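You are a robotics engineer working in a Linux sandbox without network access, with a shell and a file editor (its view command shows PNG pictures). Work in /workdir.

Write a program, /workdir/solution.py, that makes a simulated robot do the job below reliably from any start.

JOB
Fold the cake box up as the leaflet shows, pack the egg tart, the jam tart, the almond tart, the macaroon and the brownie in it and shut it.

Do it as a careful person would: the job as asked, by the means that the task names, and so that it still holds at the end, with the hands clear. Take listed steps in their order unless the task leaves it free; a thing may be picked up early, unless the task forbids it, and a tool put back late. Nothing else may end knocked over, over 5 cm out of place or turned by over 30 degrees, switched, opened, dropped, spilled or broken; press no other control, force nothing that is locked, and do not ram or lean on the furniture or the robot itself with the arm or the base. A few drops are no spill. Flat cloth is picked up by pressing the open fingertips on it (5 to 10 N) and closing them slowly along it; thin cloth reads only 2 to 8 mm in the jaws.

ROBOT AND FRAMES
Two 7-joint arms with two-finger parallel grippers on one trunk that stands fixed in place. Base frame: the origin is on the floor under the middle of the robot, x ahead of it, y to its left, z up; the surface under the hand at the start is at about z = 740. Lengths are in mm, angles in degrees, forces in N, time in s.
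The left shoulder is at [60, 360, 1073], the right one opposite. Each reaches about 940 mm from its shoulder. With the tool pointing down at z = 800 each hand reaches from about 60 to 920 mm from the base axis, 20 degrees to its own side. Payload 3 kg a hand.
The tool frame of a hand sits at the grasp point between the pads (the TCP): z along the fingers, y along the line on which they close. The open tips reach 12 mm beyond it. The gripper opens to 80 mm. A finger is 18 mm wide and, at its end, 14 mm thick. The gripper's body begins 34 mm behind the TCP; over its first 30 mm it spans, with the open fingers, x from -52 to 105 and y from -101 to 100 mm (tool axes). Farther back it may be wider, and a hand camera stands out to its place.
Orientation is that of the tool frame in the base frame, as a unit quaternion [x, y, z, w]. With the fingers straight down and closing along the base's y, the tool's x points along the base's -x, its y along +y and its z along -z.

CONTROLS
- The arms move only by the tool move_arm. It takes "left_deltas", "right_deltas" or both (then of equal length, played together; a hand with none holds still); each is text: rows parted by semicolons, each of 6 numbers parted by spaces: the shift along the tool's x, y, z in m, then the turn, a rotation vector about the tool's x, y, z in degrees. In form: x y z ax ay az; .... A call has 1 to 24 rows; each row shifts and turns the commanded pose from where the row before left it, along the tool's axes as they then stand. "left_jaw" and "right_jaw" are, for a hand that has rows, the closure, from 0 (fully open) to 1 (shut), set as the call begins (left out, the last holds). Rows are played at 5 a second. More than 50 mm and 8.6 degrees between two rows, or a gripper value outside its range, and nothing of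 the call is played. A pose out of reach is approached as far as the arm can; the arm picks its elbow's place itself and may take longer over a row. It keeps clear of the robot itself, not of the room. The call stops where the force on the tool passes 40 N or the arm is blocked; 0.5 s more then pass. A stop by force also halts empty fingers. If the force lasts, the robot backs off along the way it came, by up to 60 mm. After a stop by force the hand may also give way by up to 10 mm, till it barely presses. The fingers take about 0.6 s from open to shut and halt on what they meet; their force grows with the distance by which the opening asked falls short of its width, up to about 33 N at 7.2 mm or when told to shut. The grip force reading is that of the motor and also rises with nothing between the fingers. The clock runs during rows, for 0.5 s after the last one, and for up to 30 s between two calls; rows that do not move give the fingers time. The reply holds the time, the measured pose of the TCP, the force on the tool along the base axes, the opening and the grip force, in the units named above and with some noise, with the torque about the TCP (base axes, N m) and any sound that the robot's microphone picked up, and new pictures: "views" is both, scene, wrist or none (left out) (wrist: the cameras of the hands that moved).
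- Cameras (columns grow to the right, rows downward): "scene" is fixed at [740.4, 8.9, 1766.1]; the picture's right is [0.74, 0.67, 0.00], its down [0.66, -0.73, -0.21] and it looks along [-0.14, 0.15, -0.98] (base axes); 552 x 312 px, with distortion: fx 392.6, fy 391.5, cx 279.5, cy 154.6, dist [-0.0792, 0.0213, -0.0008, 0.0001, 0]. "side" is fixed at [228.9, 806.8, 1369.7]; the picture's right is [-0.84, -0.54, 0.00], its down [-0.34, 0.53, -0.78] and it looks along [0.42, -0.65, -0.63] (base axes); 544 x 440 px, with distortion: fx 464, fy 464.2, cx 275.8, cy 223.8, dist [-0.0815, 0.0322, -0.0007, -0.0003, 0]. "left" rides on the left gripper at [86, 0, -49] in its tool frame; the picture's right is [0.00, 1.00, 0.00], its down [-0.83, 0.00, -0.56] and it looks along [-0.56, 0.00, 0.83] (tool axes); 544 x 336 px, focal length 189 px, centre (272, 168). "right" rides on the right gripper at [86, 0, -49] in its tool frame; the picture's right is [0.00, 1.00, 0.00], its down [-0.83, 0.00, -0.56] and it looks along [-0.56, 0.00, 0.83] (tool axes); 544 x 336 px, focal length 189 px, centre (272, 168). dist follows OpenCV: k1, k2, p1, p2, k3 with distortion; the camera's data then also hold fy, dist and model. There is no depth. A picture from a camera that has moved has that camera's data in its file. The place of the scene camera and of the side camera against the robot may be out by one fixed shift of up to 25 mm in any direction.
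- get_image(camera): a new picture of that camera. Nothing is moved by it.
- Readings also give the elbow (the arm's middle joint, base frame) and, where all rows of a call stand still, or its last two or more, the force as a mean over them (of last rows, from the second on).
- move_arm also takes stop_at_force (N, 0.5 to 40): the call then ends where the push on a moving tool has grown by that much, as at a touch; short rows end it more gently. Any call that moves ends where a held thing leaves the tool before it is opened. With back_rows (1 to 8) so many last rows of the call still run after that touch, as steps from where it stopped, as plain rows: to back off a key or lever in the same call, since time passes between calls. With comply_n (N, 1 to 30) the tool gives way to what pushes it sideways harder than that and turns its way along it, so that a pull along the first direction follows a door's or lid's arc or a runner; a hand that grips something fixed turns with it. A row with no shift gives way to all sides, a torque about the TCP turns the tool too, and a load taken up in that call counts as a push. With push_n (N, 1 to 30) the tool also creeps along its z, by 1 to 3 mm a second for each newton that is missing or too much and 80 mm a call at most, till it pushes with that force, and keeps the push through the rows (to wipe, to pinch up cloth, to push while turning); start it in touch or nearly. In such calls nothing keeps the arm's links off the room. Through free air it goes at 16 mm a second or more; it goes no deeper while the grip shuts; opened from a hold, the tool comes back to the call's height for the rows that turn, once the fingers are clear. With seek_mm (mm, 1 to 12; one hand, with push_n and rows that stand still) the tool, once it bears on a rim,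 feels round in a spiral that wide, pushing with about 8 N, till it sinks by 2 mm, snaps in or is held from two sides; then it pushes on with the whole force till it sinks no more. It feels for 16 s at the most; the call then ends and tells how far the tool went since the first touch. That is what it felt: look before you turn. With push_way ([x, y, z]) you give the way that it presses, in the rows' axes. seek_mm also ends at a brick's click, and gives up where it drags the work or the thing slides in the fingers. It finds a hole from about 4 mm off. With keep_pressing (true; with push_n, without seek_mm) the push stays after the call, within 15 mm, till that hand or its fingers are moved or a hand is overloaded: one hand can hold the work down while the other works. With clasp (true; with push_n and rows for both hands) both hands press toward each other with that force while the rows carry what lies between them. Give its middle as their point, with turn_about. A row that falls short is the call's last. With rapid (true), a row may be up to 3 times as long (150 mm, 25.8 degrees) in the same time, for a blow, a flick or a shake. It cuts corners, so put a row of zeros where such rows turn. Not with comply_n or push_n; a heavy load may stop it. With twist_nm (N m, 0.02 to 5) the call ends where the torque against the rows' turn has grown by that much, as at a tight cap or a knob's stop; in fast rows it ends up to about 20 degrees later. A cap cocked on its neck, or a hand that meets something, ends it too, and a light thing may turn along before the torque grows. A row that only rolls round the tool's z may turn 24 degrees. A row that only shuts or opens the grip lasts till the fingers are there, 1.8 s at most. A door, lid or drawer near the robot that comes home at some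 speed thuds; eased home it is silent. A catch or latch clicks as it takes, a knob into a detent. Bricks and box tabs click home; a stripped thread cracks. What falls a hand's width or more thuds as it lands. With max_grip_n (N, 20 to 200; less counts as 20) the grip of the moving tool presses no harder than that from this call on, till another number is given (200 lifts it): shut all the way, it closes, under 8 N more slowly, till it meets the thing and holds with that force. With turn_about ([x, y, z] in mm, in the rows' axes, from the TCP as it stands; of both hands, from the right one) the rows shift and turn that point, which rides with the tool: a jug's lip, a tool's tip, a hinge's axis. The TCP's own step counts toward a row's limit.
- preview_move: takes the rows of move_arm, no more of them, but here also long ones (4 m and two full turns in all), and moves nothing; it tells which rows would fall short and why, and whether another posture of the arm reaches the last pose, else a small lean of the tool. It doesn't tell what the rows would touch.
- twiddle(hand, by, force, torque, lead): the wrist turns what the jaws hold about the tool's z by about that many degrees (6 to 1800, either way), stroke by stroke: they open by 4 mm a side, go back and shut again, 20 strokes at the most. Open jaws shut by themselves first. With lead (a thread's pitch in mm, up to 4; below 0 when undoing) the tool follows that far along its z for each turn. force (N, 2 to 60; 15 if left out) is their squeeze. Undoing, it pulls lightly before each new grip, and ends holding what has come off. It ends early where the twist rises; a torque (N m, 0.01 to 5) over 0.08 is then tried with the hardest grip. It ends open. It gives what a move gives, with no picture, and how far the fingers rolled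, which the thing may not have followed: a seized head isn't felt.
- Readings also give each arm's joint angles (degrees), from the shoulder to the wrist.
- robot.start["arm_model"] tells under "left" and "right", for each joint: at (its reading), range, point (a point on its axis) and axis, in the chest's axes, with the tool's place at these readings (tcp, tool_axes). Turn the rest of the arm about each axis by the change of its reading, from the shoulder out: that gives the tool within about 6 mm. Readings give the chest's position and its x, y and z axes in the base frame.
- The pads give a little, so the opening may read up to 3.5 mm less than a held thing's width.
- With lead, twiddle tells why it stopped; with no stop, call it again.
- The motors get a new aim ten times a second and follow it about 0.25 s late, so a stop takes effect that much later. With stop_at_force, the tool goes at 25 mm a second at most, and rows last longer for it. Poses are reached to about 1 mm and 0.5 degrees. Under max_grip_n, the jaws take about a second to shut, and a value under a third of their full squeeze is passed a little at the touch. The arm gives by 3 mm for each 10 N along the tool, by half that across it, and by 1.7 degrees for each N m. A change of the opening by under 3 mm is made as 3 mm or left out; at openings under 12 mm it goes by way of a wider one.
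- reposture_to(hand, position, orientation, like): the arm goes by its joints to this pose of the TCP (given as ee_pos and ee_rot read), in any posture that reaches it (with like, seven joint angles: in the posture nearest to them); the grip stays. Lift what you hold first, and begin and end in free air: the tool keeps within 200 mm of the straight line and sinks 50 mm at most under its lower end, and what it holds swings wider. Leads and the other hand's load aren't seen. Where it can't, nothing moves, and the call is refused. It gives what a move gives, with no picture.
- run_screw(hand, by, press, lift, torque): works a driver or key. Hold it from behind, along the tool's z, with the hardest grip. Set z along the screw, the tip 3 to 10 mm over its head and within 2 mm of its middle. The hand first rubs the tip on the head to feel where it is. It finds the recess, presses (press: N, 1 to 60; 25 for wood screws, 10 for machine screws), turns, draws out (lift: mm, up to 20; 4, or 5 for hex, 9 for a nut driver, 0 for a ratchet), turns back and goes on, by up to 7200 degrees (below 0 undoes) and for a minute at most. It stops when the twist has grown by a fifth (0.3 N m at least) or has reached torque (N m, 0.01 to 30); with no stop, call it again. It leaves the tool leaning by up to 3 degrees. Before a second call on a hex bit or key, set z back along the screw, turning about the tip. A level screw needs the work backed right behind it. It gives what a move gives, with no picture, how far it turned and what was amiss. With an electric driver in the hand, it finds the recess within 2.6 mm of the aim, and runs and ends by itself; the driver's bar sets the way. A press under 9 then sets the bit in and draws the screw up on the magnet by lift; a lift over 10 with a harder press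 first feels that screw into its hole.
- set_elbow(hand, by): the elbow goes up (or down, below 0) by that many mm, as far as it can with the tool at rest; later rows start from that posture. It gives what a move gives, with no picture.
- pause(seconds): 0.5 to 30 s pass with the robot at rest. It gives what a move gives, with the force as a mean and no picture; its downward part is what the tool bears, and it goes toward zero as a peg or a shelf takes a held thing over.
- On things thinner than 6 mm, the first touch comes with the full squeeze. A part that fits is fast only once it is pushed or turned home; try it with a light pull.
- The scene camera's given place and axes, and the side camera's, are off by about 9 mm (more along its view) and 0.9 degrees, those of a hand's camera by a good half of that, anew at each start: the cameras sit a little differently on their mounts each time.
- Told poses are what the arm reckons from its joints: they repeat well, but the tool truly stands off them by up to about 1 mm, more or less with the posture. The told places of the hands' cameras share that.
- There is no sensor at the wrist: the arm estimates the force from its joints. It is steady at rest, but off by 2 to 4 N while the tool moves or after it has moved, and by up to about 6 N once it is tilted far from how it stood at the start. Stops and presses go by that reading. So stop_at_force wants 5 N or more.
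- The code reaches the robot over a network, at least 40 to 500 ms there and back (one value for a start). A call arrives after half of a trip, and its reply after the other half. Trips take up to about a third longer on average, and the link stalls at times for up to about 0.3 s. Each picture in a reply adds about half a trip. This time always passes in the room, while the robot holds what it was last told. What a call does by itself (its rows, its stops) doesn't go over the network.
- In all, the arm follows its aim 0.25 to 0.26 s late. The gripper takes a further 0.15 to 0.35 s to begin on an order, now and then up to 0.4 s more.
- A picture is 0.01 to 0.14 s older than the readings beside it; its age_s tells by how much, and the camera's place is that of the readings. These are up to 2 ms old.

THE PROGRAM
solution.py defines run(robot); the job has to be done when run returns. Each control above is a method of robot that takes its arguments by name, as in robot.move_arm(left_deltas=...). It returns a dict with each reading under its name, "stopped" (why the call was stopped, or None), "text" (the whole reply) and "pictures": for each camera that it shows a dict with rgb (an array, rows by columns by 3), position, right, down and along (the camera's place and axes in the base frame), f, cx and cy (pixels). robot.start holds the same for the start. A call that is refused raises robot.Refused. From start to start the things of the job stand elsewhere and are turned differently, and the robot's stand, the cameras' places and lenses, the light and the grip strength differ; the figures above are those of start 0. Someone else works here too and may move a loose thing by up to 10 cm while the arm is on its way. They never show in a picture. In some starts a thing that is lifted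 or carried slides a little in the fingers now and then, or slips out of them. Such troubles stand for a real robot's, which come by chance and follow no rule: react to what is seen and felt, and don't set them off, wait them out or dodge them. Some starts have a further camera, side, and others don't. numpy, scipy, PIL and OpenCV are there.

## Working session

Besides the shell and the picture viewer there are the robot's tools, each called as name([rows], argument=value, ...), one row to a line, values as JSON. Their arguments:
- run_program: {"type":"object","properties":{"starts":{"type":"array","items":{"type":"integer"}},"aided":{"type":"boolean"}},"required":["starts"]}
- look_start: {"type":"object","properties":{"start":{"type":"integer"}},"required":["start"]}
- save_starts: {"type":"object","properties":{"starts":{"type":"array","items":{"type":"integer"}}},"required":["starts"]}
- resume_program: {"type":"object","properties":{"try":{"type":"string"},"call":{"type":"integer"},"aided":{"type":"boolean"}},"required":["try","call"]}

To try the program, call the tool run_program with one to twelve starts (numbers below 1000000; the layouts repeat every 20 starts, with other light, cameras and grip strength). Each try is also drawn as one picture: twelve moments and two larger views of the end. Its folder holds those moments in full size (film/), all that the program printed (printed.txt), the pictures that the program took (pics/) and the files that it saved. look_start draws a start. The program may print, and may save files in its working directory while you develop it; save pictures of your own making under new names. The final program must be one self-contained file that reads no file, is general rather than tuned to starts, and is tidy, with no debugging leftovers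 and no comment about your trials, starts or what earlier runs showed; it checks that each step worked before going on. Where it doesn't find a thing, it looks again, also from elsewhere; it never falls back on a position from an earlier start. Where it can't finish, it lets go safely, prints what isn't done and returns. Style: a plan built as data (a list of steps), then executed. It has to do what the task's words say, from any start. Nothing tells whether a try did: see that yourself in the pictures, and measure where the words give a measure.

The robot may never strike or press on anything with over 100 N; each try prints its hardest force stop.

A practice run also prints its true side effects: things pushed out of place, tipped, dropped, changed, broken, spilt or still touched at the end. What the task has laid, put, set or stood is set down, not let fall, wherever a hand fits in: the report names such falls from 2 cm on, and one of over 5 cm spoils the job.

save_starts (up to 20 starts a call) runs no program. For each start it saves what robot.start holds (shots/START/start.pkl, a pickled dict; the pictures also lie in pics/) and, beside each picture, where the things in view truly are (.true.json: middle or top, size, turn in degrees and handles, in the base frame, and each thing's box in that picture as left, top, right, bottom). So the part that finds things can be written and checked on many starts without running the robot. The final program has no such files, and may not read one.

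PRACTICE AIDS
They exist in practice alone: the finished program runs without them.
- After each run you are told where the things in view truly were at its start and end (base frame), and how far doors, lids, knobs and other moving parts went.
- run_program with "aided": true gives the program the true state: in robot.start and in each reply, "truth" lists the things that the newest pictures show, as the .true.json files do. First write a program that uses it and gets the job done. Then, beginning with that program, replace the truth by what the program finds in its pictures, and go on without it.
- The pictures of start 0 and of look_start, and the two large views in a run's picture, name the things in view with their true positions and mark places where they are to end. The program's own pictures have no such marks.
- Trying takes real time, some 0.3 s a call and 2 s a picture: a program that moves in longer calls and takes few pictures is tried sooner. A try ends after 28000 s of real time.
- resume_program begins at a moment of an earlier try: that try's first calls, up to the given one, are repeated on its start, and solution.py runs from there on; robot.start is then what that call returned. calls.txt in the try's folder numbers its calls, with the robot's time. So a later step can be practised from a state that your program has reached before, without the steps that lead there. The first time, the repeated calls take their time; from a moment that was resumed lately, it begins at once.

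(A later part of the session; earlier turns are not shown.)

```bash
cd /workdir && sed -n 328,750p src/f_job.py
```

```text
    def fold_left_side(self, name):
        if self.box[name] > 50:
            return
        self.drag_to_edge()
        hand, other, fold = "right", "left", FOLDS[name]
        if np.linalg.norm(frame_of(self.box).p - SHOULDER[hand]) > 820:
            hand, other, fold = other, hand, fold._replace(hinge=fold.hinge * X, camera=Y)
        rim = fold.hinge - fold.length * fold.inward - 5.5 * Z
        self.park(other)
        self.travel(hand, shifted(hook(fold, rim - 9 * X, -20), 30 * Z), opening=80)
        self.go(hand, hook(fold, rim - 9 * X, -20), hook(fold, rim + 7 * X, -20), step=7)
        self.go(hand, self.stand_fork(hand, fold, -19, 80, 10), step=2.5)
        self.go(hand, self.stand_fork(hand, fold, -2, 80, 10), step=2.5, swivel=2)
        self.drive_over(hand, fold, 23, fold.leans[-1][0])
        self.park("right")
        self.look_at(name)
        if self.box[name] < 55:
            raise Trouble("the left side is not up")

    def fold_right_side(self, name):
        """Tip the blank over the table's edge, so that a finger gets under the far side."""
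        overhang = 40
        if self.box[name] > 42:
            return
        self.park("left")
        self.pinch("right", -1, -20)
        self.slide("right", self.edge + 86.5 - overhang, self.place(BLANK_GAP)[1])
        self.box["left side"] = 90.0
        self.look(230)
        fold, grip = FOLDS[name], self.at("right")
        pivot = vec(self.edge - self.box["x"], 0, 0)
        rim = Pose(fold.hinge + (fold.length - 6) * X, grip.R)
        lever = rim.p[0] + 6 - pivot[0]
        high, low = np.degrees(46 / lever), np.degrees(28 / lever)
        under = hook(fold, swung(rim, pivot, -Y, low).p, -28)
        self.travel("left", shifted(under, 25 * X + 70 * Z), opening=80)
        self.go("right", swung(shifted(grip, -Z), pivot, -Y, high), step=3, swivel=3)
        self.go("left", shifted(under, 25 * X), step=15)
        self.go("left", under, step=6)
        self.go("right", swung(shifted(grip, -Z), pivot, -Y, low - 1), step=3, swivel=3)
        self.unpinch("right")
        self.park("right")
        self.lift_hooked("left", fold, fold.leans[-1][0])
        self.look_at(name)
        if self.box[name] <= 42:
            raise Trouble("the right side is not up")

    def move_to_work(self):
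        place = self.place(WORK_GAP)
        self.park("left")
        self.pinch("right", -1, -20)
        self.slide("right", *place)
        self.unpinch("right")
        self.park("right")
        self.look_at_sides()
        if np.linalg.norm(frame_of(self.box).p[:2] - place[:2]) > 15:
            raise Trouble("the blank did not come along")

    def set_side_upright(self, name):
        """The right hand holds the opposite wall, the left one pushes this one over."""
        side = -1 if "left" in name else 1

        def bend(top):
            self.park("left")
            self.pinch("right", -side, -58, lean=25)
            self.heave("right", -7)
            start = self.box[name] - 14
            self.travel("left", shifted(at_side(side, start), 35 * Z), opening=0)
            self.go("left", at_side(side, start), step=12)
            self.go("left", *(at_side(side, angle) for angle in (*np.arange(start, top, 6), top, top)))
            self.go("left", *(at_side(side, angle) for angle in np.linspace(top, 78, 9)[1:]),
                    *(shifted(at_side(side, 78), z * Z) for z in (12, 35, 65)))
            self.unpinch("right")
            self.park("right")
            self.look_at_sides()
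        self.settle(name, bend)

    # ------------------------------------------------------------ the ears and the front

    def fold_ear(self, name):
        """One hand holds the side wall, the other sweeps the ear round."""
        side, end = -1 if "left" in name else 1, -1 if "front" in name else 1
        worker, holder = ("right", "left") if end < 0 else ("left", "right")

        def bend(top):
            self.park(worker)
            self.pinch(holder, side, 70 if end < 0 else -58)
            self.heave(holder, -3)
            start = self.box[name] - 35
            self.travel(worker, shifted(at_ear(side, end, start, gap=8), 30 * Z), opening=0)
            self.go(worker, at_ear(side, end, start, gap=8), step=15)
            self.go(worker, *(at_ear(side, end, angle) for angle in (*np.arange(start, top, 10), top, top)))
            self.go(worker, *(at_ear(side, end, angle) for angle in np.linspace(top, 100, 6)[1:]),
                    *(shifted(at_ear(side, end, 100), z * Z) for z in (10, 25, 50, 75)))
            if worker == "right":
                self.park("right")
            self.unpinch(holder)
            self.park("right")
            self.look_at(name)
        self.settle(name, bend)

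    def raise_front(self):
        """Raise the front wall and roll its top and the inner wall over, without locking them."""
        self.park("right")
        self.pinch("left", -1, 35)
        if self.box["y"] < self.place(WORK_GAP)[1] - 15:
            self.slide("left", *self.place(WORK_GAP))
        x, start = -62, 20
        entry = tips_at(vec(x, -180, 19), attitude(Y, -Y, 45))
        self.heave("left", 55)
        self.travel("right", drawn_back(entry, 50), opening=0)
        self.go("right", entry, step=8)
        self.heave("left", -6)
        self.go("right", *(under_panel(-1, FRONT_HINGE + x * X, angle, 80, min(37 + 0.4 * angle, 50))
                           for angle in np.arange(start, 89, 4)))
        top = vec(x, -89, 50)
        for first, last in ((90, 185), (185, 205), (205, 225)):
            self.go("right", *(under_panel(-1, top + 0.2 * (angle - 90) * X, angle, 36,
                                           np.interp(angle, (90, 220), (50, 35)))
                               for angle in np.arange(first, last + 1, 5)))
            if self.arms.push("right") > 15:
                break
        self.go("right", *(under_panel(-1, top + 22 * X, angle, 40, 45)
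                           for angle in np.linspace(last - 15, 100, 8)))
        self.go("right", shifted(self.at("right"), vec(0, -70, 30)), step=15)
        self.park("right", 235 + self.box["y"] - self.place(PACK_GAP)[1])
        self.slide("left", *self.place(PACK_GAP))
        self.unpinch("left")
        self.look_at_front()
        if self.box["front wall"] == 0:
            raise Trouble("the front wall is not up")

    def look_at_front(self):
        """The front's white panels are hard to tell apart, but the slots show if it is locked."""
        self.locked = False
        self.box.update(SPRUNG)
        view = self.look(unsure=FRONT + EARS[:2])
        flat, front = {**self.box, **dict.fromkeys(FRONT, 0.0)}, card(FRONT, outline_only=True)
        fit(flat, [view], front, {"x": 2, "y": 2, "front wall": 4}, (5, 3, 2))
        if agreement(flat, [view], front) > 0.5:
            self.box.update(dict.fromkeys(FRONT, 0.0))
        elif not slots_open(self.box, view):
            self.locked = True
            self.box.update(LOCKED)

    def lock_front(self):
        """Press the inner wall down and squeeze it against the front wall: the tabs click in."""
        wall, elevation = SPRUNG["front wall"], sum(SPRUNG.values())
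        self.park("right")
        # Held upright, the side wall stops the front wall before it can lever the ears inward.
        self.pinch("left", -1, 62, lean=30)
        self.heave("left", -6)
        y, z = on_inner_wall(wall, elevation)
        self.travel("right", astride_front(y - 8, z + 40, 54), opening=54)
        self.go("right", astride_front(y - 8, z + 6, 54), step=15)
        self.go("right", *(astride_front(*on_inner_wall(*stage), 54)
                           for stage in np.linspace((wall, elevation), (87, 190), 6)), step=5)
        for dip in (22, 35, 47, 58, 68, 78):
            y, z = -84.8 + 39.5 * cos(dip - 2), 49.5 - 39.5 * sin(dip - 2)
            self.go("right", astride_front(y, z, y + 93.5), opening=y + 93.5, step=3)
        self.go("right", *[astride_front(-83, 12, 8)] * 3, opening=0)
        for _ in range(4):
            # The tabs scrape over the base: rocking the hand eases them along.
            if self.arms.opening("right") > 12.5:
                self.go("right", astride_front(-94, 15, 0), step=2)
                self.go("right", astride_front(-88.3, 10, 0), step=2)
        for depth in (6, 9, 12):
            # The palm presses on the wall's top while the jaws move the tabs over their slots.
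            home = self.pressed("right", astride_front(-88.3, 7, 0), depth)
            self.go("right", self.at("right"), self.at("right"), opening=16)
            self.go("right", home, step=3)
            self.go("right", home, home, home, home, opening=0)
            if self.arms.clicks >= 2:
                break
        self.go("right", home, home, opening=30)
        self.go("right", astride_front(-88.3, 12, 0), astride_front(-88.3, 70, 0), step=15)
        self.park("right")
        self.unpinch("left")
        self.look_at_front()
        if not self.locked or self.arms.clicks < 2:
            raise Trouble("the tabs are not in their slots")

    # ------------------------------------------------------------ the back wall and the lid

    def hold_tray(self):
        if self.pinching.get("right", 0) > PINCH_HEIGHT + 4:
            self.unpinch("right")
        if "right" not in self.pinching:
            self.park("left")
            self.pinch("right", -1, -25)
            self.heave("right", -5)

    def raise_back(self, name):
        """Lift the tray, set it down with the lid on the left fingers, and sweep the lid up."""
        if self.box[name] > 20:
            return
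        self.hold_tray()
        entry = tips_at(vec(-50, 341, 9), attitude(-Y, Y, 50))
        self.travel("left", drawn_back(entry, 55), opening=0)
        self.heave("right", 44)
        self.go("left", entry, step=9)
        self.heave("right", -6)
        self.go("left", *lid_sweep(-50, [
            (2, 4, 195, 50), (18, 33, 192, 55), (28, 66, 188, 62), (28, 92, 175, 70),
            (32, 97, 110, 70), (42, 102, 60, 68), (56, 108, 32, 62), (72, 118, 14, 55),
            (84, 120, 0, 50), (91, 100, -6, 50), (70, 100, 10, 60), (45, 90, 60, 70),
            (35, 75, 170, 70), (20, 35, 235, 60)]))
        self.go("left", shifted(self.at("left"), 110 * Z))
        self.box.update({name: 36.0, "lid": 22.0})
        self.look_at(name)
        if self.box[name] < 15:
            raise Trouble("the back wall is not up")

    def hook_lid_flap(self, name, top):
        """Hook a wing or the flap while the lid is in the air, then fold it with the lid pinned."""
        fold = FOLDS[name]
        rim = fold.hinge - fold.length * fold.inward
        roll = 11 if name == "left lid wing" else 0  # the wrist cannot lean far toward the robot
        under = hook(fold, rim + 8 * fold.inward + 22 * Z, roll - 25)
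        way, foot = [shifted(under, -22 * fold.inward)], fold.hinge + 26 * fold.inward
        wall, elevation = self.box["back wall"], self.box["back wall"] + self.box["lid"]
        lying = inside_lid(foot, wall, elevation)[2] < 42
        if not lying:
            low = np.degrees(np.arcsin(35 / (foot - BACK_HINGE)[1]))
            way = [shifted(way[0], inside_lid(foot, *stage) - inside_lid(foot, low, low))
                   for stage in np.linspace((wall + 9, elevation + 17), (low, low), 11)]
        self.travel("left", shifted(way[0], 60 * Z), opening=80)
        if lying:
            self.heave("right", 0)
            grip = self.at("right")
            self.go("right", shifted(swung(grip, rim, Y, roll), 40 * Z), step=6, swivel=2)
        self.go("left", *way, step=12)
        self.go("left", under, step=5)
        if lying:
            self.set_down("right", grip)
            self.heave("right", -5)
        self.lift_hooked("left", fold, top)

    def fold_lid_flap(self, name):
        def bend(top):
            self.hold_tray()
            if self.box[name] < 45:
                self.hook_lid_flap(name, top)
            else:
                self.bend_further(name, top)
            self.box.update({"back wall": 2.0, "lid": 4.0, name: SPRING_BACK * top})
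            self.look_at(name)
        self.settle(name, bend)

    def inspect_tray(self):
        """Let go of the tray and find it with the camera that will guide the packing."""
        self.park("left")
        self.release("right")
        self.look(-40, hand="right")

    # ------------------------------------------------------------ the pastries

    def over(self, foot, camera, height):
        """The right hand above a pastry; it leans a little where the arm is stretched."""
        back = (SHOULDER["right"] - foot) * (1, 1, 0)
        lean = np.clip((np.linalg.norm(back) - 778) / 3.2, 0, 15)
        return Pose(foot + (GRIP_HEIGHT + height) * Z, attitude(heading(camera), unit(back), lean))

    def from_middle(self, point):
        """How far the point is from the tray's middle, toward the nearest wall."""
        return np.abs(self.in_box_frame(Pose(point, np.eye(3))).p[:2]).max()

    def spot(self, name, view, around, span):
        """The pastry in this view, standing on the board, on the table or in the box."""
        pastry = find_pastries(self.box, view, [name], around, span).get(name)
        if pastry:
            fit(pastry, [view], outline(name), {"x": 8, "y": 8, "z": 6, "yaw": 5}, (3, 2, 2))
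            level = (TABLE + 2 * HALF_CARD if self.from_middle(frame_of(pastry).p) < 80
                     else BOARD if pastry["z"] > TABLE + 3 else TABLE)
            sight = frame_of(pastry).p + PASTRIES[name].height * Z - view.camera(pastry).p
            pastry.update(zip("xyz", frame_of(pastry).p + sight * (level - pastry["z"]) / sight[2]))
            fit(pastry, [view], outline(name), {"x": 5, "y": 5, "yaw": 5}, (3, 2))
        return pastry

    def find_again(self, name):
        """Look for the pastry where it was last seen, then from further off."""
        last = self.pastries[name]
        for offset, camera, span in (((0, 0, 100), 200, 110), ((0, 0, 200), 250, 200),
                                     ((-70, 90, 220), 180, 240), ((-40, -90, 220), 180, 240)):
            self.travel("right", self.in_box_frame(self.over(last + vec(*offset[:2], 0), camera, offset[2])))
            view = self.arms.view("right")
            found = find_pastries(self.box, view, self.pastries, last, span, self.packed.values())
            self.pastries.update({each: frame_of(pastry).p for each, pastry in found.items()})
            pastry = name in found and self.spot(name, view, self.pastries[name], 9)
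            if pastry:
                return pastry
        raise Trouble(f"the {name} is not to be seen")

    def grasp_heading(self, name, pastry):
        """The heading of the camera at which the fingers have the most room."""
        width, slot = PASTRIES[name].width, PASTRIES[name].slot[2] + self.box["yaw"]
        others = [foot for other, foot in {**self.pastries, **self.packed}.items() if other != name]

        def merit(camera):
            fingers = frame_of(pastry).p + np.outer((1, -1), heading(camera + 90)) * (width / 2 + 13)
            gaps = [np.linalg.norm(finger - foot) for finger in fingers for foot in others]
            gaps += [30 + abs(self.from_middle(finger) - 86.5) for finger in fingers]
            return min(*gaps, 52) - 0.03 * abs(camera - slot)
        if name == "brownie":
            return max((180 + wrap(pastry["yaw"], 90) + turns for turns in (0, 90)), key=merit)
        return max(np.arange(130, 310, 10), key=merit)

    def held(self, name, before=None):
        """What the camera shows between the fingers; a held pastry looks as it did before."""
        seen = between_fingers(self.box, self.arms.view("right"), name)
        if before is not None and not look_alike(before, seen):
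            self.taken_from = None
            raise Trouble(f"the {name} is not in the fingers")
        return seen

    def pick(self, name):
        width, grip = PASTRIES[name].width, PASTRIES[name].grip
        pastry = self.find_again(name)
        for _ in range(4):
            foot, camera = frame_of(pastry).p, self.grasp_heading(name, pastry)
            self.arms.move("right", [self.over(foot, camera, 65)], opening=width + 12)
            self.arms.move("right", [self.over(foot, camera, 42)])
            pastry = self.spot(name, self.arms.view("right"), foot, 45) or self.find_again(name)
            self.pastries[name] = frame_of(pastry).p
            if np.linalg.norm(self.pastries[name] - foot) < 6:
                break
        else:
            raise Trouble(f"the {name} does not stay in one place")
        foot = self.pastries[name]
        if name == "brownie":
            camera += wrap(pastry["yaw"] - camera, 90)
        self.arms.move("right", [self.over(foot, camera, height) for height in (30, 0)], step=10)
        self.arms.move("right", [self.over(foot, camera, 0)] * 4, opening=grip)
        self.taken_from = self.at("right")
        seen = self.held(name)
        self.arms.move("right", [self.over(foot, camera, height) for height in (3, 8, 16, 24)])
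        return self.held(name, seen)

    def pack(self, name):
        width, (x, y, camera) = PASTRIES[name].width, PASTRIES[name].slot
        down = Pose(vec(x, y, 2 * HALF_CARD + GRIP_HEIGHT + 1), attitude(heading(camera)))
        seen = self.pick(name)
        self.go("right", at_height(self.at("right"), 84), step=10)
        self.go("right", at_height(down, 84), step=20, swivel=6)
        self.held(name, seen)
        self.go("right", shifted(down, 35 * Z), down, step=9)
        self.go("right", down, down, opening=width + 3)
        self.taken_from = None
        self.pastries[name] = frame_of(self.box).p + frame_of(self.box).R @ vec(x, y, 2 * HALF_CARD)
        self.go("right", *(shifted(down, z * Z) for z in (8, 18, 30, 55, 90)))
        pastry = self.spot(name, self.arms.view("right"), self.pastries[name], 30)
        if not pastry or np.linalg.norm(frame_of(pastry).p - self.pastries[name]) > 7:
            raise Trouble(f"the {name} does not stand in its place")
        self.packed[name] = self.pastries.pop(name)

    # ------------------------------------------------------------ shutting

    def prop_lid(self, x):
        """Tip the tray about its front edge and set it down with the lid on the left fingers."""
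        self.pinch("right", -1, -25, lean=8)
        grip, entry = self.at("right"), tips_at(vec(x, 290, 42), attitude(-Y, Y, 70))
        self.travel("left", drawn_back(entry, 60), opening=0)
        self.go("right", swung(grip, vec(0, -93, 0), X, 10.5), step=3, swivel=2)
        self.go("left", entry, step=9)
        self.set_down("right", grip)
        self.unpinch("right")

    def swing_lid(self, x):
        """Swing the lid up and over, while the right fingertips pin the front wall."""
        self.prop_lid(x)
        R = attitude(Y, -Y, 65)  # lying this low, the hand is out of the flap's way
        pin = tips_at(vec(x, -88.5, 51.5) + 9 * R[:, 0], R)
        self.travel("right", shifted(pin, 8 * Z), opening=60)
        self.go("right", self.pressed("right", pin, 8), step=3)
        # Near its hinge, the push on the lid also keeps the back wall upright.
        self.go("left", *lid_sweep(x, [(14, 14, 155, 70), (25, 38, 152, 66), (48, 68, 148, 64),
                                       (60, 89, 130, 70), (70, 105, 80, 68), (80, 118, 45, 60),
                                       (90, 132, 42, 52), (90, 145, 60, 46), (90, 155, 110, 44)]))
        self.go("right", shifted(pin, 3 * Z), step=4)
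        self.go("right", drawn_back(self.at("right"), 70), step=20)
        self.park("right")

    def shut(self):
        """Bring the lid down, push its flap in behind the front wall and press it home."""
        x, R = -12, attitude(-Y, -Y, 30)

        def corner_at(y, z):
            return tips_at(vec(0, y, z) + 9 * R[:, 0], R)
        if self.box["back wall"] + self.box["lid"] < 120:
            self.swing_lid(x)
        self.go("right", corner_at(-170, 70), opening=0)
        self.go("left", *lid_sweep(x, [(90, 155, 110, 44), (90, 163, 110, 42)]), opening=0)
        self.go("right", corner_at(-112, 78))
        self.go("right", corner_at(-100, 78), corner_at(-74.5, 68), step=4)
        self.go("left", *lid_sweep(x, [(90, 163, 110, 42), (90, 169, 110, 40)]), step=3)
        self.go("right", corner_at(-90, 66), step=4)
        self.go("right", corner_at(-170, 90))
        self.go("left", *lid_sweep(x, [(90, 169, 110, 40), (90, 181, 110, 40)]), step=3)
        self.go("left", *(shifted(self.at("left"), z * Z) for z in (3, 6, 12, 25, 50)))
        self.park("right")
        self.measure_lid()
        if self.box["back wall"] + self.box["lid"] < 177:
            raise Trouble("the lid is not shut")

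    def measure_lid(self):
        views = [self.picture("left", -45, y, 225) for y in (-55, 55)]
        self.park("left")
        elevation = lid_elevation(self.box, views)
        self.box.update({"back wall": min(elevation, 88), "lid": max(elevation - 88, 0)})

    def look_at_lid(self):
        self.measure_lid()
        self.look(-70, hand="right", unsure=LID)
        self.park("right")


def mount_errors(hand):
    return dict(zip(MOUNT[hand], (8, 8, 8, 1, 1, 1)))
```

```bash
cd /workdir && cat src/b_model.py src/c_scene.py
```

```text
# ---------------------------------------------------------------- the box as hinged panels

HALF_CARD = 1.5


def mirrored(outline):
    flipped = [(-x, y) for x, y in outline]
    return flipped[1::-1] + flipped[:1:-1]


SIDE = [(86.5, 88.2), (86.5, -88.2), (134.5, -88.2), (134.5, 88.2)]
FRONT_EAR = [(132.5, -88.2), (90, -88.2), (90, -147.8), (122.5, -147.8), (132.5, -128)]
BACK_EAR = [(90, 88.2), (132.5, 88.2), (132.5, 123.5), (122.5, 143.4), (90, 143.4)]
WING = [(82.1, 306), (82.1, 146), (90, 147.5), (99.3, 154), (106.3, 162), (114.6, 175),
        (122.1, 190.5), (122.1, 290)]

# name: (parent, convex outline on the flat blank, counter-clockwise, beginning with the hinge)
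PANELS = {
    "base": (None, [(-86.5, -91.6), (86.5, -91.6), (86.5, 91.7), (-86.5, 91.7)]),
    "left side": ("base", mirrored(SIDE)),
    "right side": ("base", SIDE),
    "left front ear": ("left side", mirrored(FRONT_EAR)),
    "right front ear": ("right side", FRONT_EAR),
    "left back ear": ("left side", mirrored(BACK_EAR)),
    "right back ear": ("right side", BACK_EAR),
    "front wall": ("base", [(88, -91.6), (-88, -91.6), (-88, -139.5), (88, -139.5)]),
    "wall top": ("front wall", [(84, -139.5), (-84, -139.5), (-84, -146.3), (84, -146.3)]),
    "inner wall": ("wall top", [(83.6, -146.3), (-83.6, -146.3), (-80.8, -192.3), (80.8, -192.3)]),
    "back wall": ("base", [(-86.2, 91.7), (86.2, 91.7), (86.2, 139.7), (-86.2, 139.7)]),
    "lid": ("back wall", [(-82.1, 139.7), (82.1, 139.7), (82.1, 312), (-82.1, 312)]),
    "left lid wing": ("lid", mirrored(WING)),
    "right lid wing": ("lid", WING),
    "lid flap": ("lid", [(-77.7, 312), (77.7, 312), (65.9, 352.1), (-65.9, 352.1)]),
}
HINGES = list(PANELS)[1:]


class Panel:
    """A panel's outline as half-planes and as a row of sample points."""

    def __init__(self, name):
        self.parent, outline = PANELS[name]
        corners = np.c_[np.array(outline, float), np.zeros(len(outline))]
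        sides = np.roll(corners, -1, axis=0) - corners
        self.pivot, self.axis = corners[0], unit(sides[0])
        self.normals = unit(np.cross(sides, Z))
        self.offsets = np.sum(self.normals * corners, axis=1)
        counts = (np.linalg.norm(sides, axis=1) // 5).astype(int)
        index = np.repeat(np.arange(len(corners)), counts)
        share = np.concatenate([(np.arange(n) + 1) / (n + 1) for n in counts])
        self.points = corners[index] + share[:, None] * sides[index]
        self.outward = self.normals[index]
        self.cut = np.full(len(index), self.parent is not None) & (index > 0)
        for parent, other in PANELS.values():
            if parent == name:
                a, b = vec(*other[0], 0), vec(*other[1], 0)
                self.cut &= np.linalg.norm(np.cross(self.points - a, unit(b - a)), axis=1) > 0.5


MODEL = {name: Panel(name) for name in PANELS}


def frame_of(state):
    return Pose(vec(state["x"], state["y"], state["z"]), turn(Z, state["yaw"]))


def panel_frames(state):
    """For each panel, the pose that takes points of the flat blank to the base frame."""
    frame = frame_of(state)
    frames = {"base": Pose(frame.p + HALF_CARD * Z, frame.R)}
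    for name in HINGES:
        panel = MODEL[name]
        p, R = frames[panel.parent]
        fold = turn(panel.axis, state[name])
        frames[name] = Pose(p + R @ (panel.pivot - fold @ panel.pivot), R @ fold)
    return frames


def first_card(frames, eye, points, skip):
    """How far the sight line to each point runs before it meets card; the point lies at 1."""
    nearest = np.full(len(points), np.inf)
    for name, (p, R) in frames.items():
        if name != skip:
            start, way = (eye - p) @ R, (points - eye) @ R
            reach = -start[2] / np.where(np.abs(way[:, 2]) < 1e-9, 1e-9, way[:, 2])
            spot = start + reach[:, None] * way
            inside = np.all(spot @ MODEL[name].normals.T < MODEL[name].offsets + 1, axis=1)
            nearest = np.where(inside & (reach > 0), np.minimum(nearest, reach), nearest)
    return nearest


# ---------------------------------------------------------------- pictures

MOUNT = {hand: [f"{hand} camera {i}" for i in range(6)] for hand in ("left", "right")}


def lookup(image, pixels):
    flat = pixels.reshape(-1, 2).astype(np.float32)
    padded = np.resize(flat, (len(flat) // 1000 + 1, 1000, 2))
    values = cv2.remap(image, padded, None, cv2.INTER_LINEAR, borderMode=cv2.BORDER_REPLICATE)
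    values = values.reshape(-1, *image.shape[2:])[:len(flat)]
    return values.reshape(pixels.shape[:-1] + image.shape[2:])


class View:
    """A hand camera's picture. The state holds the correction of the camera's mount."""

    def __init__(self, hand, picture, tool, opening):
        self.hand, self.tool, self.opening = hand, tool, opening
        self.rgb = np.asarray(picture["rgb"], np.float32)
        self.pale = self.rgb @ np.float32([0, 0.25, 0.75]) + 12
        self.golden = np.maximum(self.rgb @ np.float32([0.7, 0.5, -0.9]), 0) + 25
        self.dark = 4000 / (self.rgb @ np.float32([0.6, 0.4, 0]) + 12)
        self.told = Pose(vec(*picture["position"]),
                         np.array([picture[k] for k in ("right", "down", "along")], float).T)
        self.focal, self.centre = picture["f"], vec(picture["cx"], picture["cy"]) - 0.5

    def camera(self, state):
        mount = vec(*(state[key] for key in MOUNT[self.hand]))
        return Pose(self.told.p + self.told.R @ mount[:3],
                    self.told.R @ cv2.Rodrigues(np.radians(mount[3:]))[0])

    def project(self, state, points):
        p, R = self.camera(state)
        local = (points - p) @ R
        return local[..., :2] / np.maximum(local[..., 2:], 1) * self.focal + self.centre

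    def shows(self, state, points):
        """Which points fall into the picture and are not behind the hand's own fingers."""
        u, v = np.moveaxis(self.project(state, points), -1, 0)
        rows, columns = self.pale.shape
        seen = (u > 5) & (u < columns - 6) & (v > 5) & (v < rows - 24)
        eye = (self.camera(state).p - self.tool.p) @ self.tool.R
        way = (points - self.tool.p) @ self.tool.R - eye
        for level in (-11, 11):
            reach = (level - eye[0]) / np.minimum(way[..., 0], -1e-6)
            aside = np.abs(eye[1] + reach * way[..., 1]) - self.opening / 2
            depth = eye[2] + reach * way[..., 2]
            seen &= ~((reach < 1) & (depth < 17) & (aside > -5) & (aside < 32))
        return seen


# A shape is a function of a state and a view. It gives the points at which an image of that view
# should fall along the normals; locate tells where these points lie for another state.
Edges = namedtuple("Edges", "image locate pixels normals")


def edges_in(state, view, image, locate, along, across):
    points = locate(state)
    pixels = view.project(state, points)
    normals = unit(view.project(state, points + along) - pixels)[:, ::-1] * (1, -1)
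    side = np.sum(normals * (view.project(state, points + across) - pixels), axis=1)
    return Edges(image, locate, pixels, normals * np.sign(side)[:, None])


def card(names, outline_only=False):
    """The shape of these panels: their outline against the table, and their brown cut edges."""
    def shape(state, view):
        frames, eye = panel_frames(state), view.camera(state).p
        flats, alongs, acrosses = {}, [], []
        for name in names:
            panel, (p, R) = MODEL[name], frames[name]
            face = np.repeat([1.0, -1.0], len(panel.points))[:, None]
            flat = np.tile(panel.points, (2, 1)) + face * HALF_CARD * Z
            points, outward = p + flat @ R.T, np.tile(panel.outward, (2, 1)) @ R.T
            along, sight = np.cross(R[:, 2], outward), unit(points - eye)
            facing = -np.sum(sight * face * R[:, 2], axis=1)
            cut_in_view = np.tile(panel.cut, 2) & (np.sum(sight * outward, axis=1) < -0.35)
            across = unit(np.cross(along, sight))
            darker = np.where(cut_in_view[:, None], -face * R[:, 2], outward)
            across *= np.sign(np.sum(across * darker, axis=1))[:, None]
            probes = np.concatenate([points + k * across for k in (0, 2.5, 5, -3)])
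            here, near, far, behind = first_card(frames, eye, probes, name).reshape(4, -1)
            keep = (facing > 0.12) & np.isinf(near) & np.isinf(far)
            if not outline_only:
                keep |= cut_in_view & ((facing > 0.08) | np.isfinite(behind))
            keep &= (here > 0.985) & view.shows(state, points)
            flats[name] = flat[keep]
            alongs.append(along[keep])
            acrosses.append(across[keep])

        def locate(trial):
            moved = panel_frames(trial)
            return np.vstack([moved[name].p + flats[name] @ moved[name].R.T for name in names])
        return edges_in(state, view, view.pale, locate, np.vstack(alongs), np.vstack(acrosses))
    return shape


def rigid_edges(state, view, image, points, outward):
    """The level edges of a rigid thing, given in its own frame."""
    p, R = frame_of(state)
    keep = view.shows(state, p + points @ R.T)

    def locate(trial):
        return frame_of(trial).p + points[keep] @ frame_of(trial).R.T
    across = outward[keep] @ R.T
    return edges_in(state, view, image, locate, np.cross(Z, across), across)


def find_steps(edges, span):
    """Along each normal: the offset of the likeliest fall in the image, and its relative size."""
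    offsets = np.arange(-span - 1.5, span + 1.51, 0.5)
    spots = edges.pixels[:, None] + offsets[None, :, None] * edges.normals[:, None]
    tangent = (edges.normals[:, ::-1] * (1, -1))[:, None]
    profile = sum(lookup(edges.image, spots + k * tangent) for k in np.linspace(-3.5, 3.5, 6))
    fall, level = profile[:, :-4] - profile[:, 4:], profile[:, :-4] + profile[:, 4:]
    offsets = offsets[2:-2]
    peak = (fall[:, 1:-1] >= fall[:, :-2]) & (fall[:, 1:-1] > fall[:, 2:])
    merit = (2 * fall / level)[:, 1:-1] * peak
    best = 1 + np.argmax(merit * np.exp(-0.5 * (offsets[1:-1] / span) ** 2), axis=1)
    rows = np.arange(len(spots))
    a, b, c = (fall[rows, best + k] for k in (-1, 0, 1))
    shift = np.clip(0.5 * (a - c) / np.minimum(a - 2 * b + c, -1e-6), -0.5, 0.5)
    return offsets[best] + 0.5 * shift, merit[rows, best - 1]


def search_place(state, view, shape, span, yaw_span):
    """Shift and turn the thing in the state to where its edges best match the picture."""
    edges = shape(state, view)
    slope = np.dstack(np.gradient(cv2.GaussianBlur(np.log(edges.image), (0, 0), 3))[::-1])
    centre, best = frame_of(state).p, (-np.inf, 0, 0, 0)
    stride = 1 + len(edges.pixels) // 160
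    points, normals = edges.locate(state)[::stride] - centre, edges.normals[::stride]
    grid = np.arange(-span, span + 1, 6.0)
    shifts = np.stack(np.meshgrid(grid, grid, [0.0]), axis=-1).reshape(-1, 1, 3)
    for yaw in np.arange(-yaw_span, yaw_span + 1, 2.5):
        moved = centre + points @ turn(Z, yaw).T + shifts
        turned = normals @ turn(Z, yaw)[:2, :2]
        fall = -np.sum(lookup(slope, view.project(state, moved)) * turned, axis=-1)
        merit = np.sum(np.clip(fall, -0.012, 0.035) * view.shows(state, moved), axis=1)
        best = max(best, (merit.max(), *shifts[merit.argmax(), 0, :2], yaw))
    for key, change in zip(("x", "y", "yaw"), best[1:]):
        state[key] += change


def search_values(state, views, shape, ranges, span=1.5):
    """Set these entries of the state to the values at which the shape best matches."""
    def merit(values):
        trial, total = {**state, **dict(zip(ranges, values))}, 0
        for view in views:
            offset, size = find_steps(shape(trial, view), span)
            total += np.sum(np.minimum(size, 0.4) * np.exp(-(offset / span) ** 2) - 0.08)
        return total
    state.update(zip(ranges, max(product(*ranges.values()), key=merit)))


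def fit(state, views, shape, free, spans=(8, 4, 2, 2)):
    """Refine the free entries of the state (name: expected error) on the shape's edges."""
    keys, spread = list(free), vec(*free.values())
    prior = vec(*(state[key] for key in keys))
    for span in spans:
        edges = [shape(state, view) for view in views]
        offset, size = np.hstack([find_steps(each, span) for each in edges])

        def misses(values):
            trial = {**state, **dict(zip(keys, values))}
            return np.hstack([np.sum((view.project(trial, e.locate(trial)) - e.pixels) * e.normals, 1)
                              for view, e in zip(views, edges)]) - offset

        values = vec(*(state[key] for key in keys))
        miss, trust = misses(values), np.clip((size - 0.04) / 0.12, 0, 1)
        jacobian = np.array([misses(values + d) - miss for d in 0.01 * np.eye(len(keys))]).T / 0.01
        step = np.zeros(len(keys))
        for scale in span * vec(1, 0.6, 0.4, 0.3, 0.25, 0.25):
            weight = trust / (1 + ((miss + jacobian @ step) / scale) ** 2) ** 2
            step = -np.linalg.solve(jacobian.T * weight @ jacobian + np.diag(spread ** -2),
                                    jacobian.T * weight @ miss + (values - prior) / spread ** 2)
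        state.update(zip(keys, values + step))


def agreement(state, views, shape, least=20):
    """The share of the shape's expected edge points that the pictures show."""
    offset, size = np.hstack([find_steps(shape(state, view), 2) for view in views])
    return np.sum((np.abs(offset) < 1.3) & (size > 0.06)) / max(len(size), least)


# ---------------------------------------------------------------- the table, the slots, the lid, the pastries

def table_edge(state, view):
    along = np.arange(-300.0, 301, 8)[:, None] * Y
    return rigid_edges(state, view, view.golden, along, np.tile(-X, (len(along), 1)))


def find_table_edge(state, views):
    """The base x of the table's near edge."""
    edge = {**state, "yaw": 0.0}
    ranges = {"x": np.arange(250, state["x"] - 60, 5.0), "yaw": (-4, -2, 0, 2, 4)}
    search_values(edge, views, table_edge, ranges, span=5)
    fit(edge, views, table_edge, {"x": 10, "yaw": 2})
    if agreement(edge, views, table_edge) < 0.6:
        raise Trouble("the table's edge is not to be seen")
    return edge["x"]


def slots_open(state, view):
    """Whether the view shows the base's two slots as dark bars, with no tabs in them."""
    p, R = frame_of(state)
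    grid = np.stack(np.meshgrid(np.arange(36, 61, 3.0), np.arange(-90, -69, 1.0), [3.0]), axis=-1)
    profiles = [lookup(view.pale, view.project(state, p + grid * (side, 1, 1) @ R.T)).mean(axis=(1, 2))
                for side in (-1, 1)]
    return any(profile[:10].min() < 0.7 * profile[-4:].mean() for profile in profiles)


def lid_elevation(state, views):
    """The lid's angle at which its print looks alike in two views; 0 if it is not over the box."""
    flat = np.stack(np.meshgrid(np.arange(-66, 67, 1.5), np.arange(160, 300, 1.5), -HALF_CARD), -1)

    def match(elevation):
        p, R = panel_frames({**state, "back wall": 88, "lid": elevation - 88})["lid"]
        patches = [lookup(view.pale, view.project(state, p + flat[:, :, 0] @ R.T)) for view in views]
        details = [cv2.GaussianBlur(each, (0, 0), 1.2) - cv2.GaussianBlur(each, (0, 0), 5)
                   for each in patches]
        return np.corrcoef([each.ravel() for each in details])[0, 1]
    best = max(np.arange(120.0, 186), key=match)
    return best if match(best) > 0.4 else 0.0


# A tint is log(red / green) and log(red / blue); a pastry has one at its middle and one around it.
# The slot is its place in the box, with the heading of the hand's camera that leaves the fingers room.
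Pastry = namedtuple("Pastry", "width height grip tints slot")
PASTRIES = {
    "egg tart": Pastry(55, 21, 49.5, ((0.27, 1.25), (0.3, 1.3)), (-43, 5, 160)),
    "jam tart": Pastry(55, 21, 49.5, ((1.2, 1.25), (1.15, 1.25)), (40, 14, 203)),
    "almond tart": Pastry(55, 21, 49.5, ((0.14, 0.45), (0.42, 1.15)), (-6, 53, 278)),
    "macaroon": Pastry(45, 18, 43, ((0.17, 0.62), (0.18, 0.65)), (-28, -49, 248)),
    "brownie": Pastry(42, 22, 39.5, ((0.27, 0.42), (0.27, 0.42)), (32, -44, 240)),
}
BOARD = TABLE + 10
GRIP_HEIGHT = 22  # the TCP above the foot of a gripped pastry
CIRCLE = np.array([heading(angle) for angle in range(0, 360, 10)])


def outline(name):
    """The shape of a pastry whose foot is in the state: its rim, or the brownie's silhouette."""
    width, height = PASTRIES[name][:2]

    def rim(state, view):
        return rigid_edges(state, view, view.golden, width / 2 * CIRCLE + height * Z, CIRCLE)

    def block(state, view):
        p, R = frame_of(state)
        outward = np.repeat(CIRCLE[::9], 9, axis=0)
        along = np.tile(np.linspace(-15, 15, 9), 4)[:, None] * np.cross(Z, outward)
        far_side = outward @ R.T @ (view.camera(state).p - p) < width / 2
        points = (width / 2 - 1) * outward + along + np.outer(np.where(far_side, height - 1, 1), Z)
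        return rigid_edges(state, view, view.dark, points, outward)
    return block if name == "brownie" else rim


def ring(state, view, image, centres, radius):
    return lookup(image, view.project(state, centres[:, None] + radius * CIRCLE[::2]))


def colour_match(state, view, name, feet):
    """How well the colours above each foot point suit the pastry, from 0 to 1.

    Glare can make one tart look like another, so the other tarts' colours count by half.
    """
    width, height = PASTRIES[name][:2]
    logs, tops = np.log(view.rgb + 10), feet + height * Z
    rings = [ring(state, view, logs[..., :1] - logs[..., 1:], tops, share * width)
             for share in (0.15, 0.35)]

    def suits(tints):
        misses = [(seen - tint) / (0.12 + 0.25 * tint[0], 0.2 + 0.2 * tint[1])
                  for seen, tint in zip(rings, tints)]
        return np.sqrt(np.exp(-0.5 * np.sum(np.square(misses), axis=-1)).mean(axis=-1).prod(axis=0))
    match = np.max([suits(each.tints) * (1 if other == name else 0.5)
                    for other, each in PASTRIES.items() if each.width == width], axis=0)
    if name == "brownie":
        darkness = np.median(ring(state, view, view.dark, tops, 0.25 * width), axis=1)
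        match *= np.clip(np.log(darkness / np.median(view.dark)) / 0.3 - 0.4, 0, 1)
    return match


def likeness(state, view, name, feet):
    """The colour match, weighed by how well a thing of that size stands out all round."""
    width, height = PASTRIES[name][:2]
    image, shares, level = ((view.dark, (0.4, 0.9), height / 2) if name == "brownie"
                            else (view.golden, (0.45, 0.48, 0.6), height))
    *inside, outside = (ring(state, view, image, feet + level * Z, share * width) for share in shares)
    contrast = np.log(np.max(inside, axis=0) / outside)
    contrast = np.clip(np.percentile(contrast, 25, axis=1) / 0.2, 0, 1)
    return contrast * colour_match(state, view, name, feet)


def between_fingers(state, view, name):
    """The log colours that the view shows where the top of the gripped pastry would be."""
    width, height = PASTRIES[name][:2]
    disc = np.linspace(0.1, 0.47, 7)[:, None, None] * width * CIRCLE
    top = view.tool.p + (height - GRIP_HEIGHT) * Z + disc.reshape(-1, 3) @ view.tool.R.T
    return np.log(lookup(cv2.GaussianBlur(view.rgb, (0, 0), 1.5), view.project(state, top)) + 15)


def look_alike(before, after):
    change = after - before
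    change -= np.clip(np.median(change), -0.25, 0.25)
    return np.median(np.linalg.norm(change, axis=1)) < 0.4


def candidates(state, view, name, around, span):
    """The likeliest places of the pastry within span of the point around, as scores and states."""
    grid = np.arange(-span, span + 1, 3.0)
    feet = around + np.stack(np.meshgrid(grid, grid, [0.0]), axis=-1).reshape(-1, 3)
    feet = feet[view.shows(state, feet + 20 * Z)]
    merit, shape, found = likeness(state, view, name, feet), outline(name), []
    while len(found) < 4 and np.max(merit, initial=0) > 0.2:
        foot = feet[merit.argmax()]
        pastry = {**state, "x": foot[0], "y": foot[1], "z": foot[2], "yaw": 0.0}
        if name == "brownie":
            near = np.arange(-9, 10, 4.5)
            search_values(pastry, [view], shape, {"x": foot[0] + near, "y": foot[1] + near,
                                                  "yaw": np.arange(0, 90, 11.25)}, span=4)
        fit(pastry, [view], shape, {"x": 8, "y": 8, "z": 1, "yaw": 10}, (6, 4, 3, 2))
        suits = likeness(state, view, name, frame_of(pastry).p[None])[0]
        found.append((suits * agreement(pastry, [view], shape) ** 2, pastry))
        merit[np.linalg.norm(feet - foot, axis=1) < 25] = 0
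    return found


def find_pastries(state, view, names, around, span, taken=()):
    """Those of the named pastries that the view shows, as states; no two share a place."""
    options = [[(0.17, None), *candidates(state, view, name, around, span)] for name in names]
    for choice in sorted(product(*options), key=lambda each: -np.prod([score for score, _ in each])):
        found = {name: pastry for name, (_, pastry) in zip(names, choice) if pastry}
        feet = [vec(pastry["x"], pastry["y"], pastry["z"]) for pastry in found.values()]
        if all(np.linalg.norm(a - b) > 46 for a, b in (*combinations(feet, 2), *product(feet, taken))):
            return found
```

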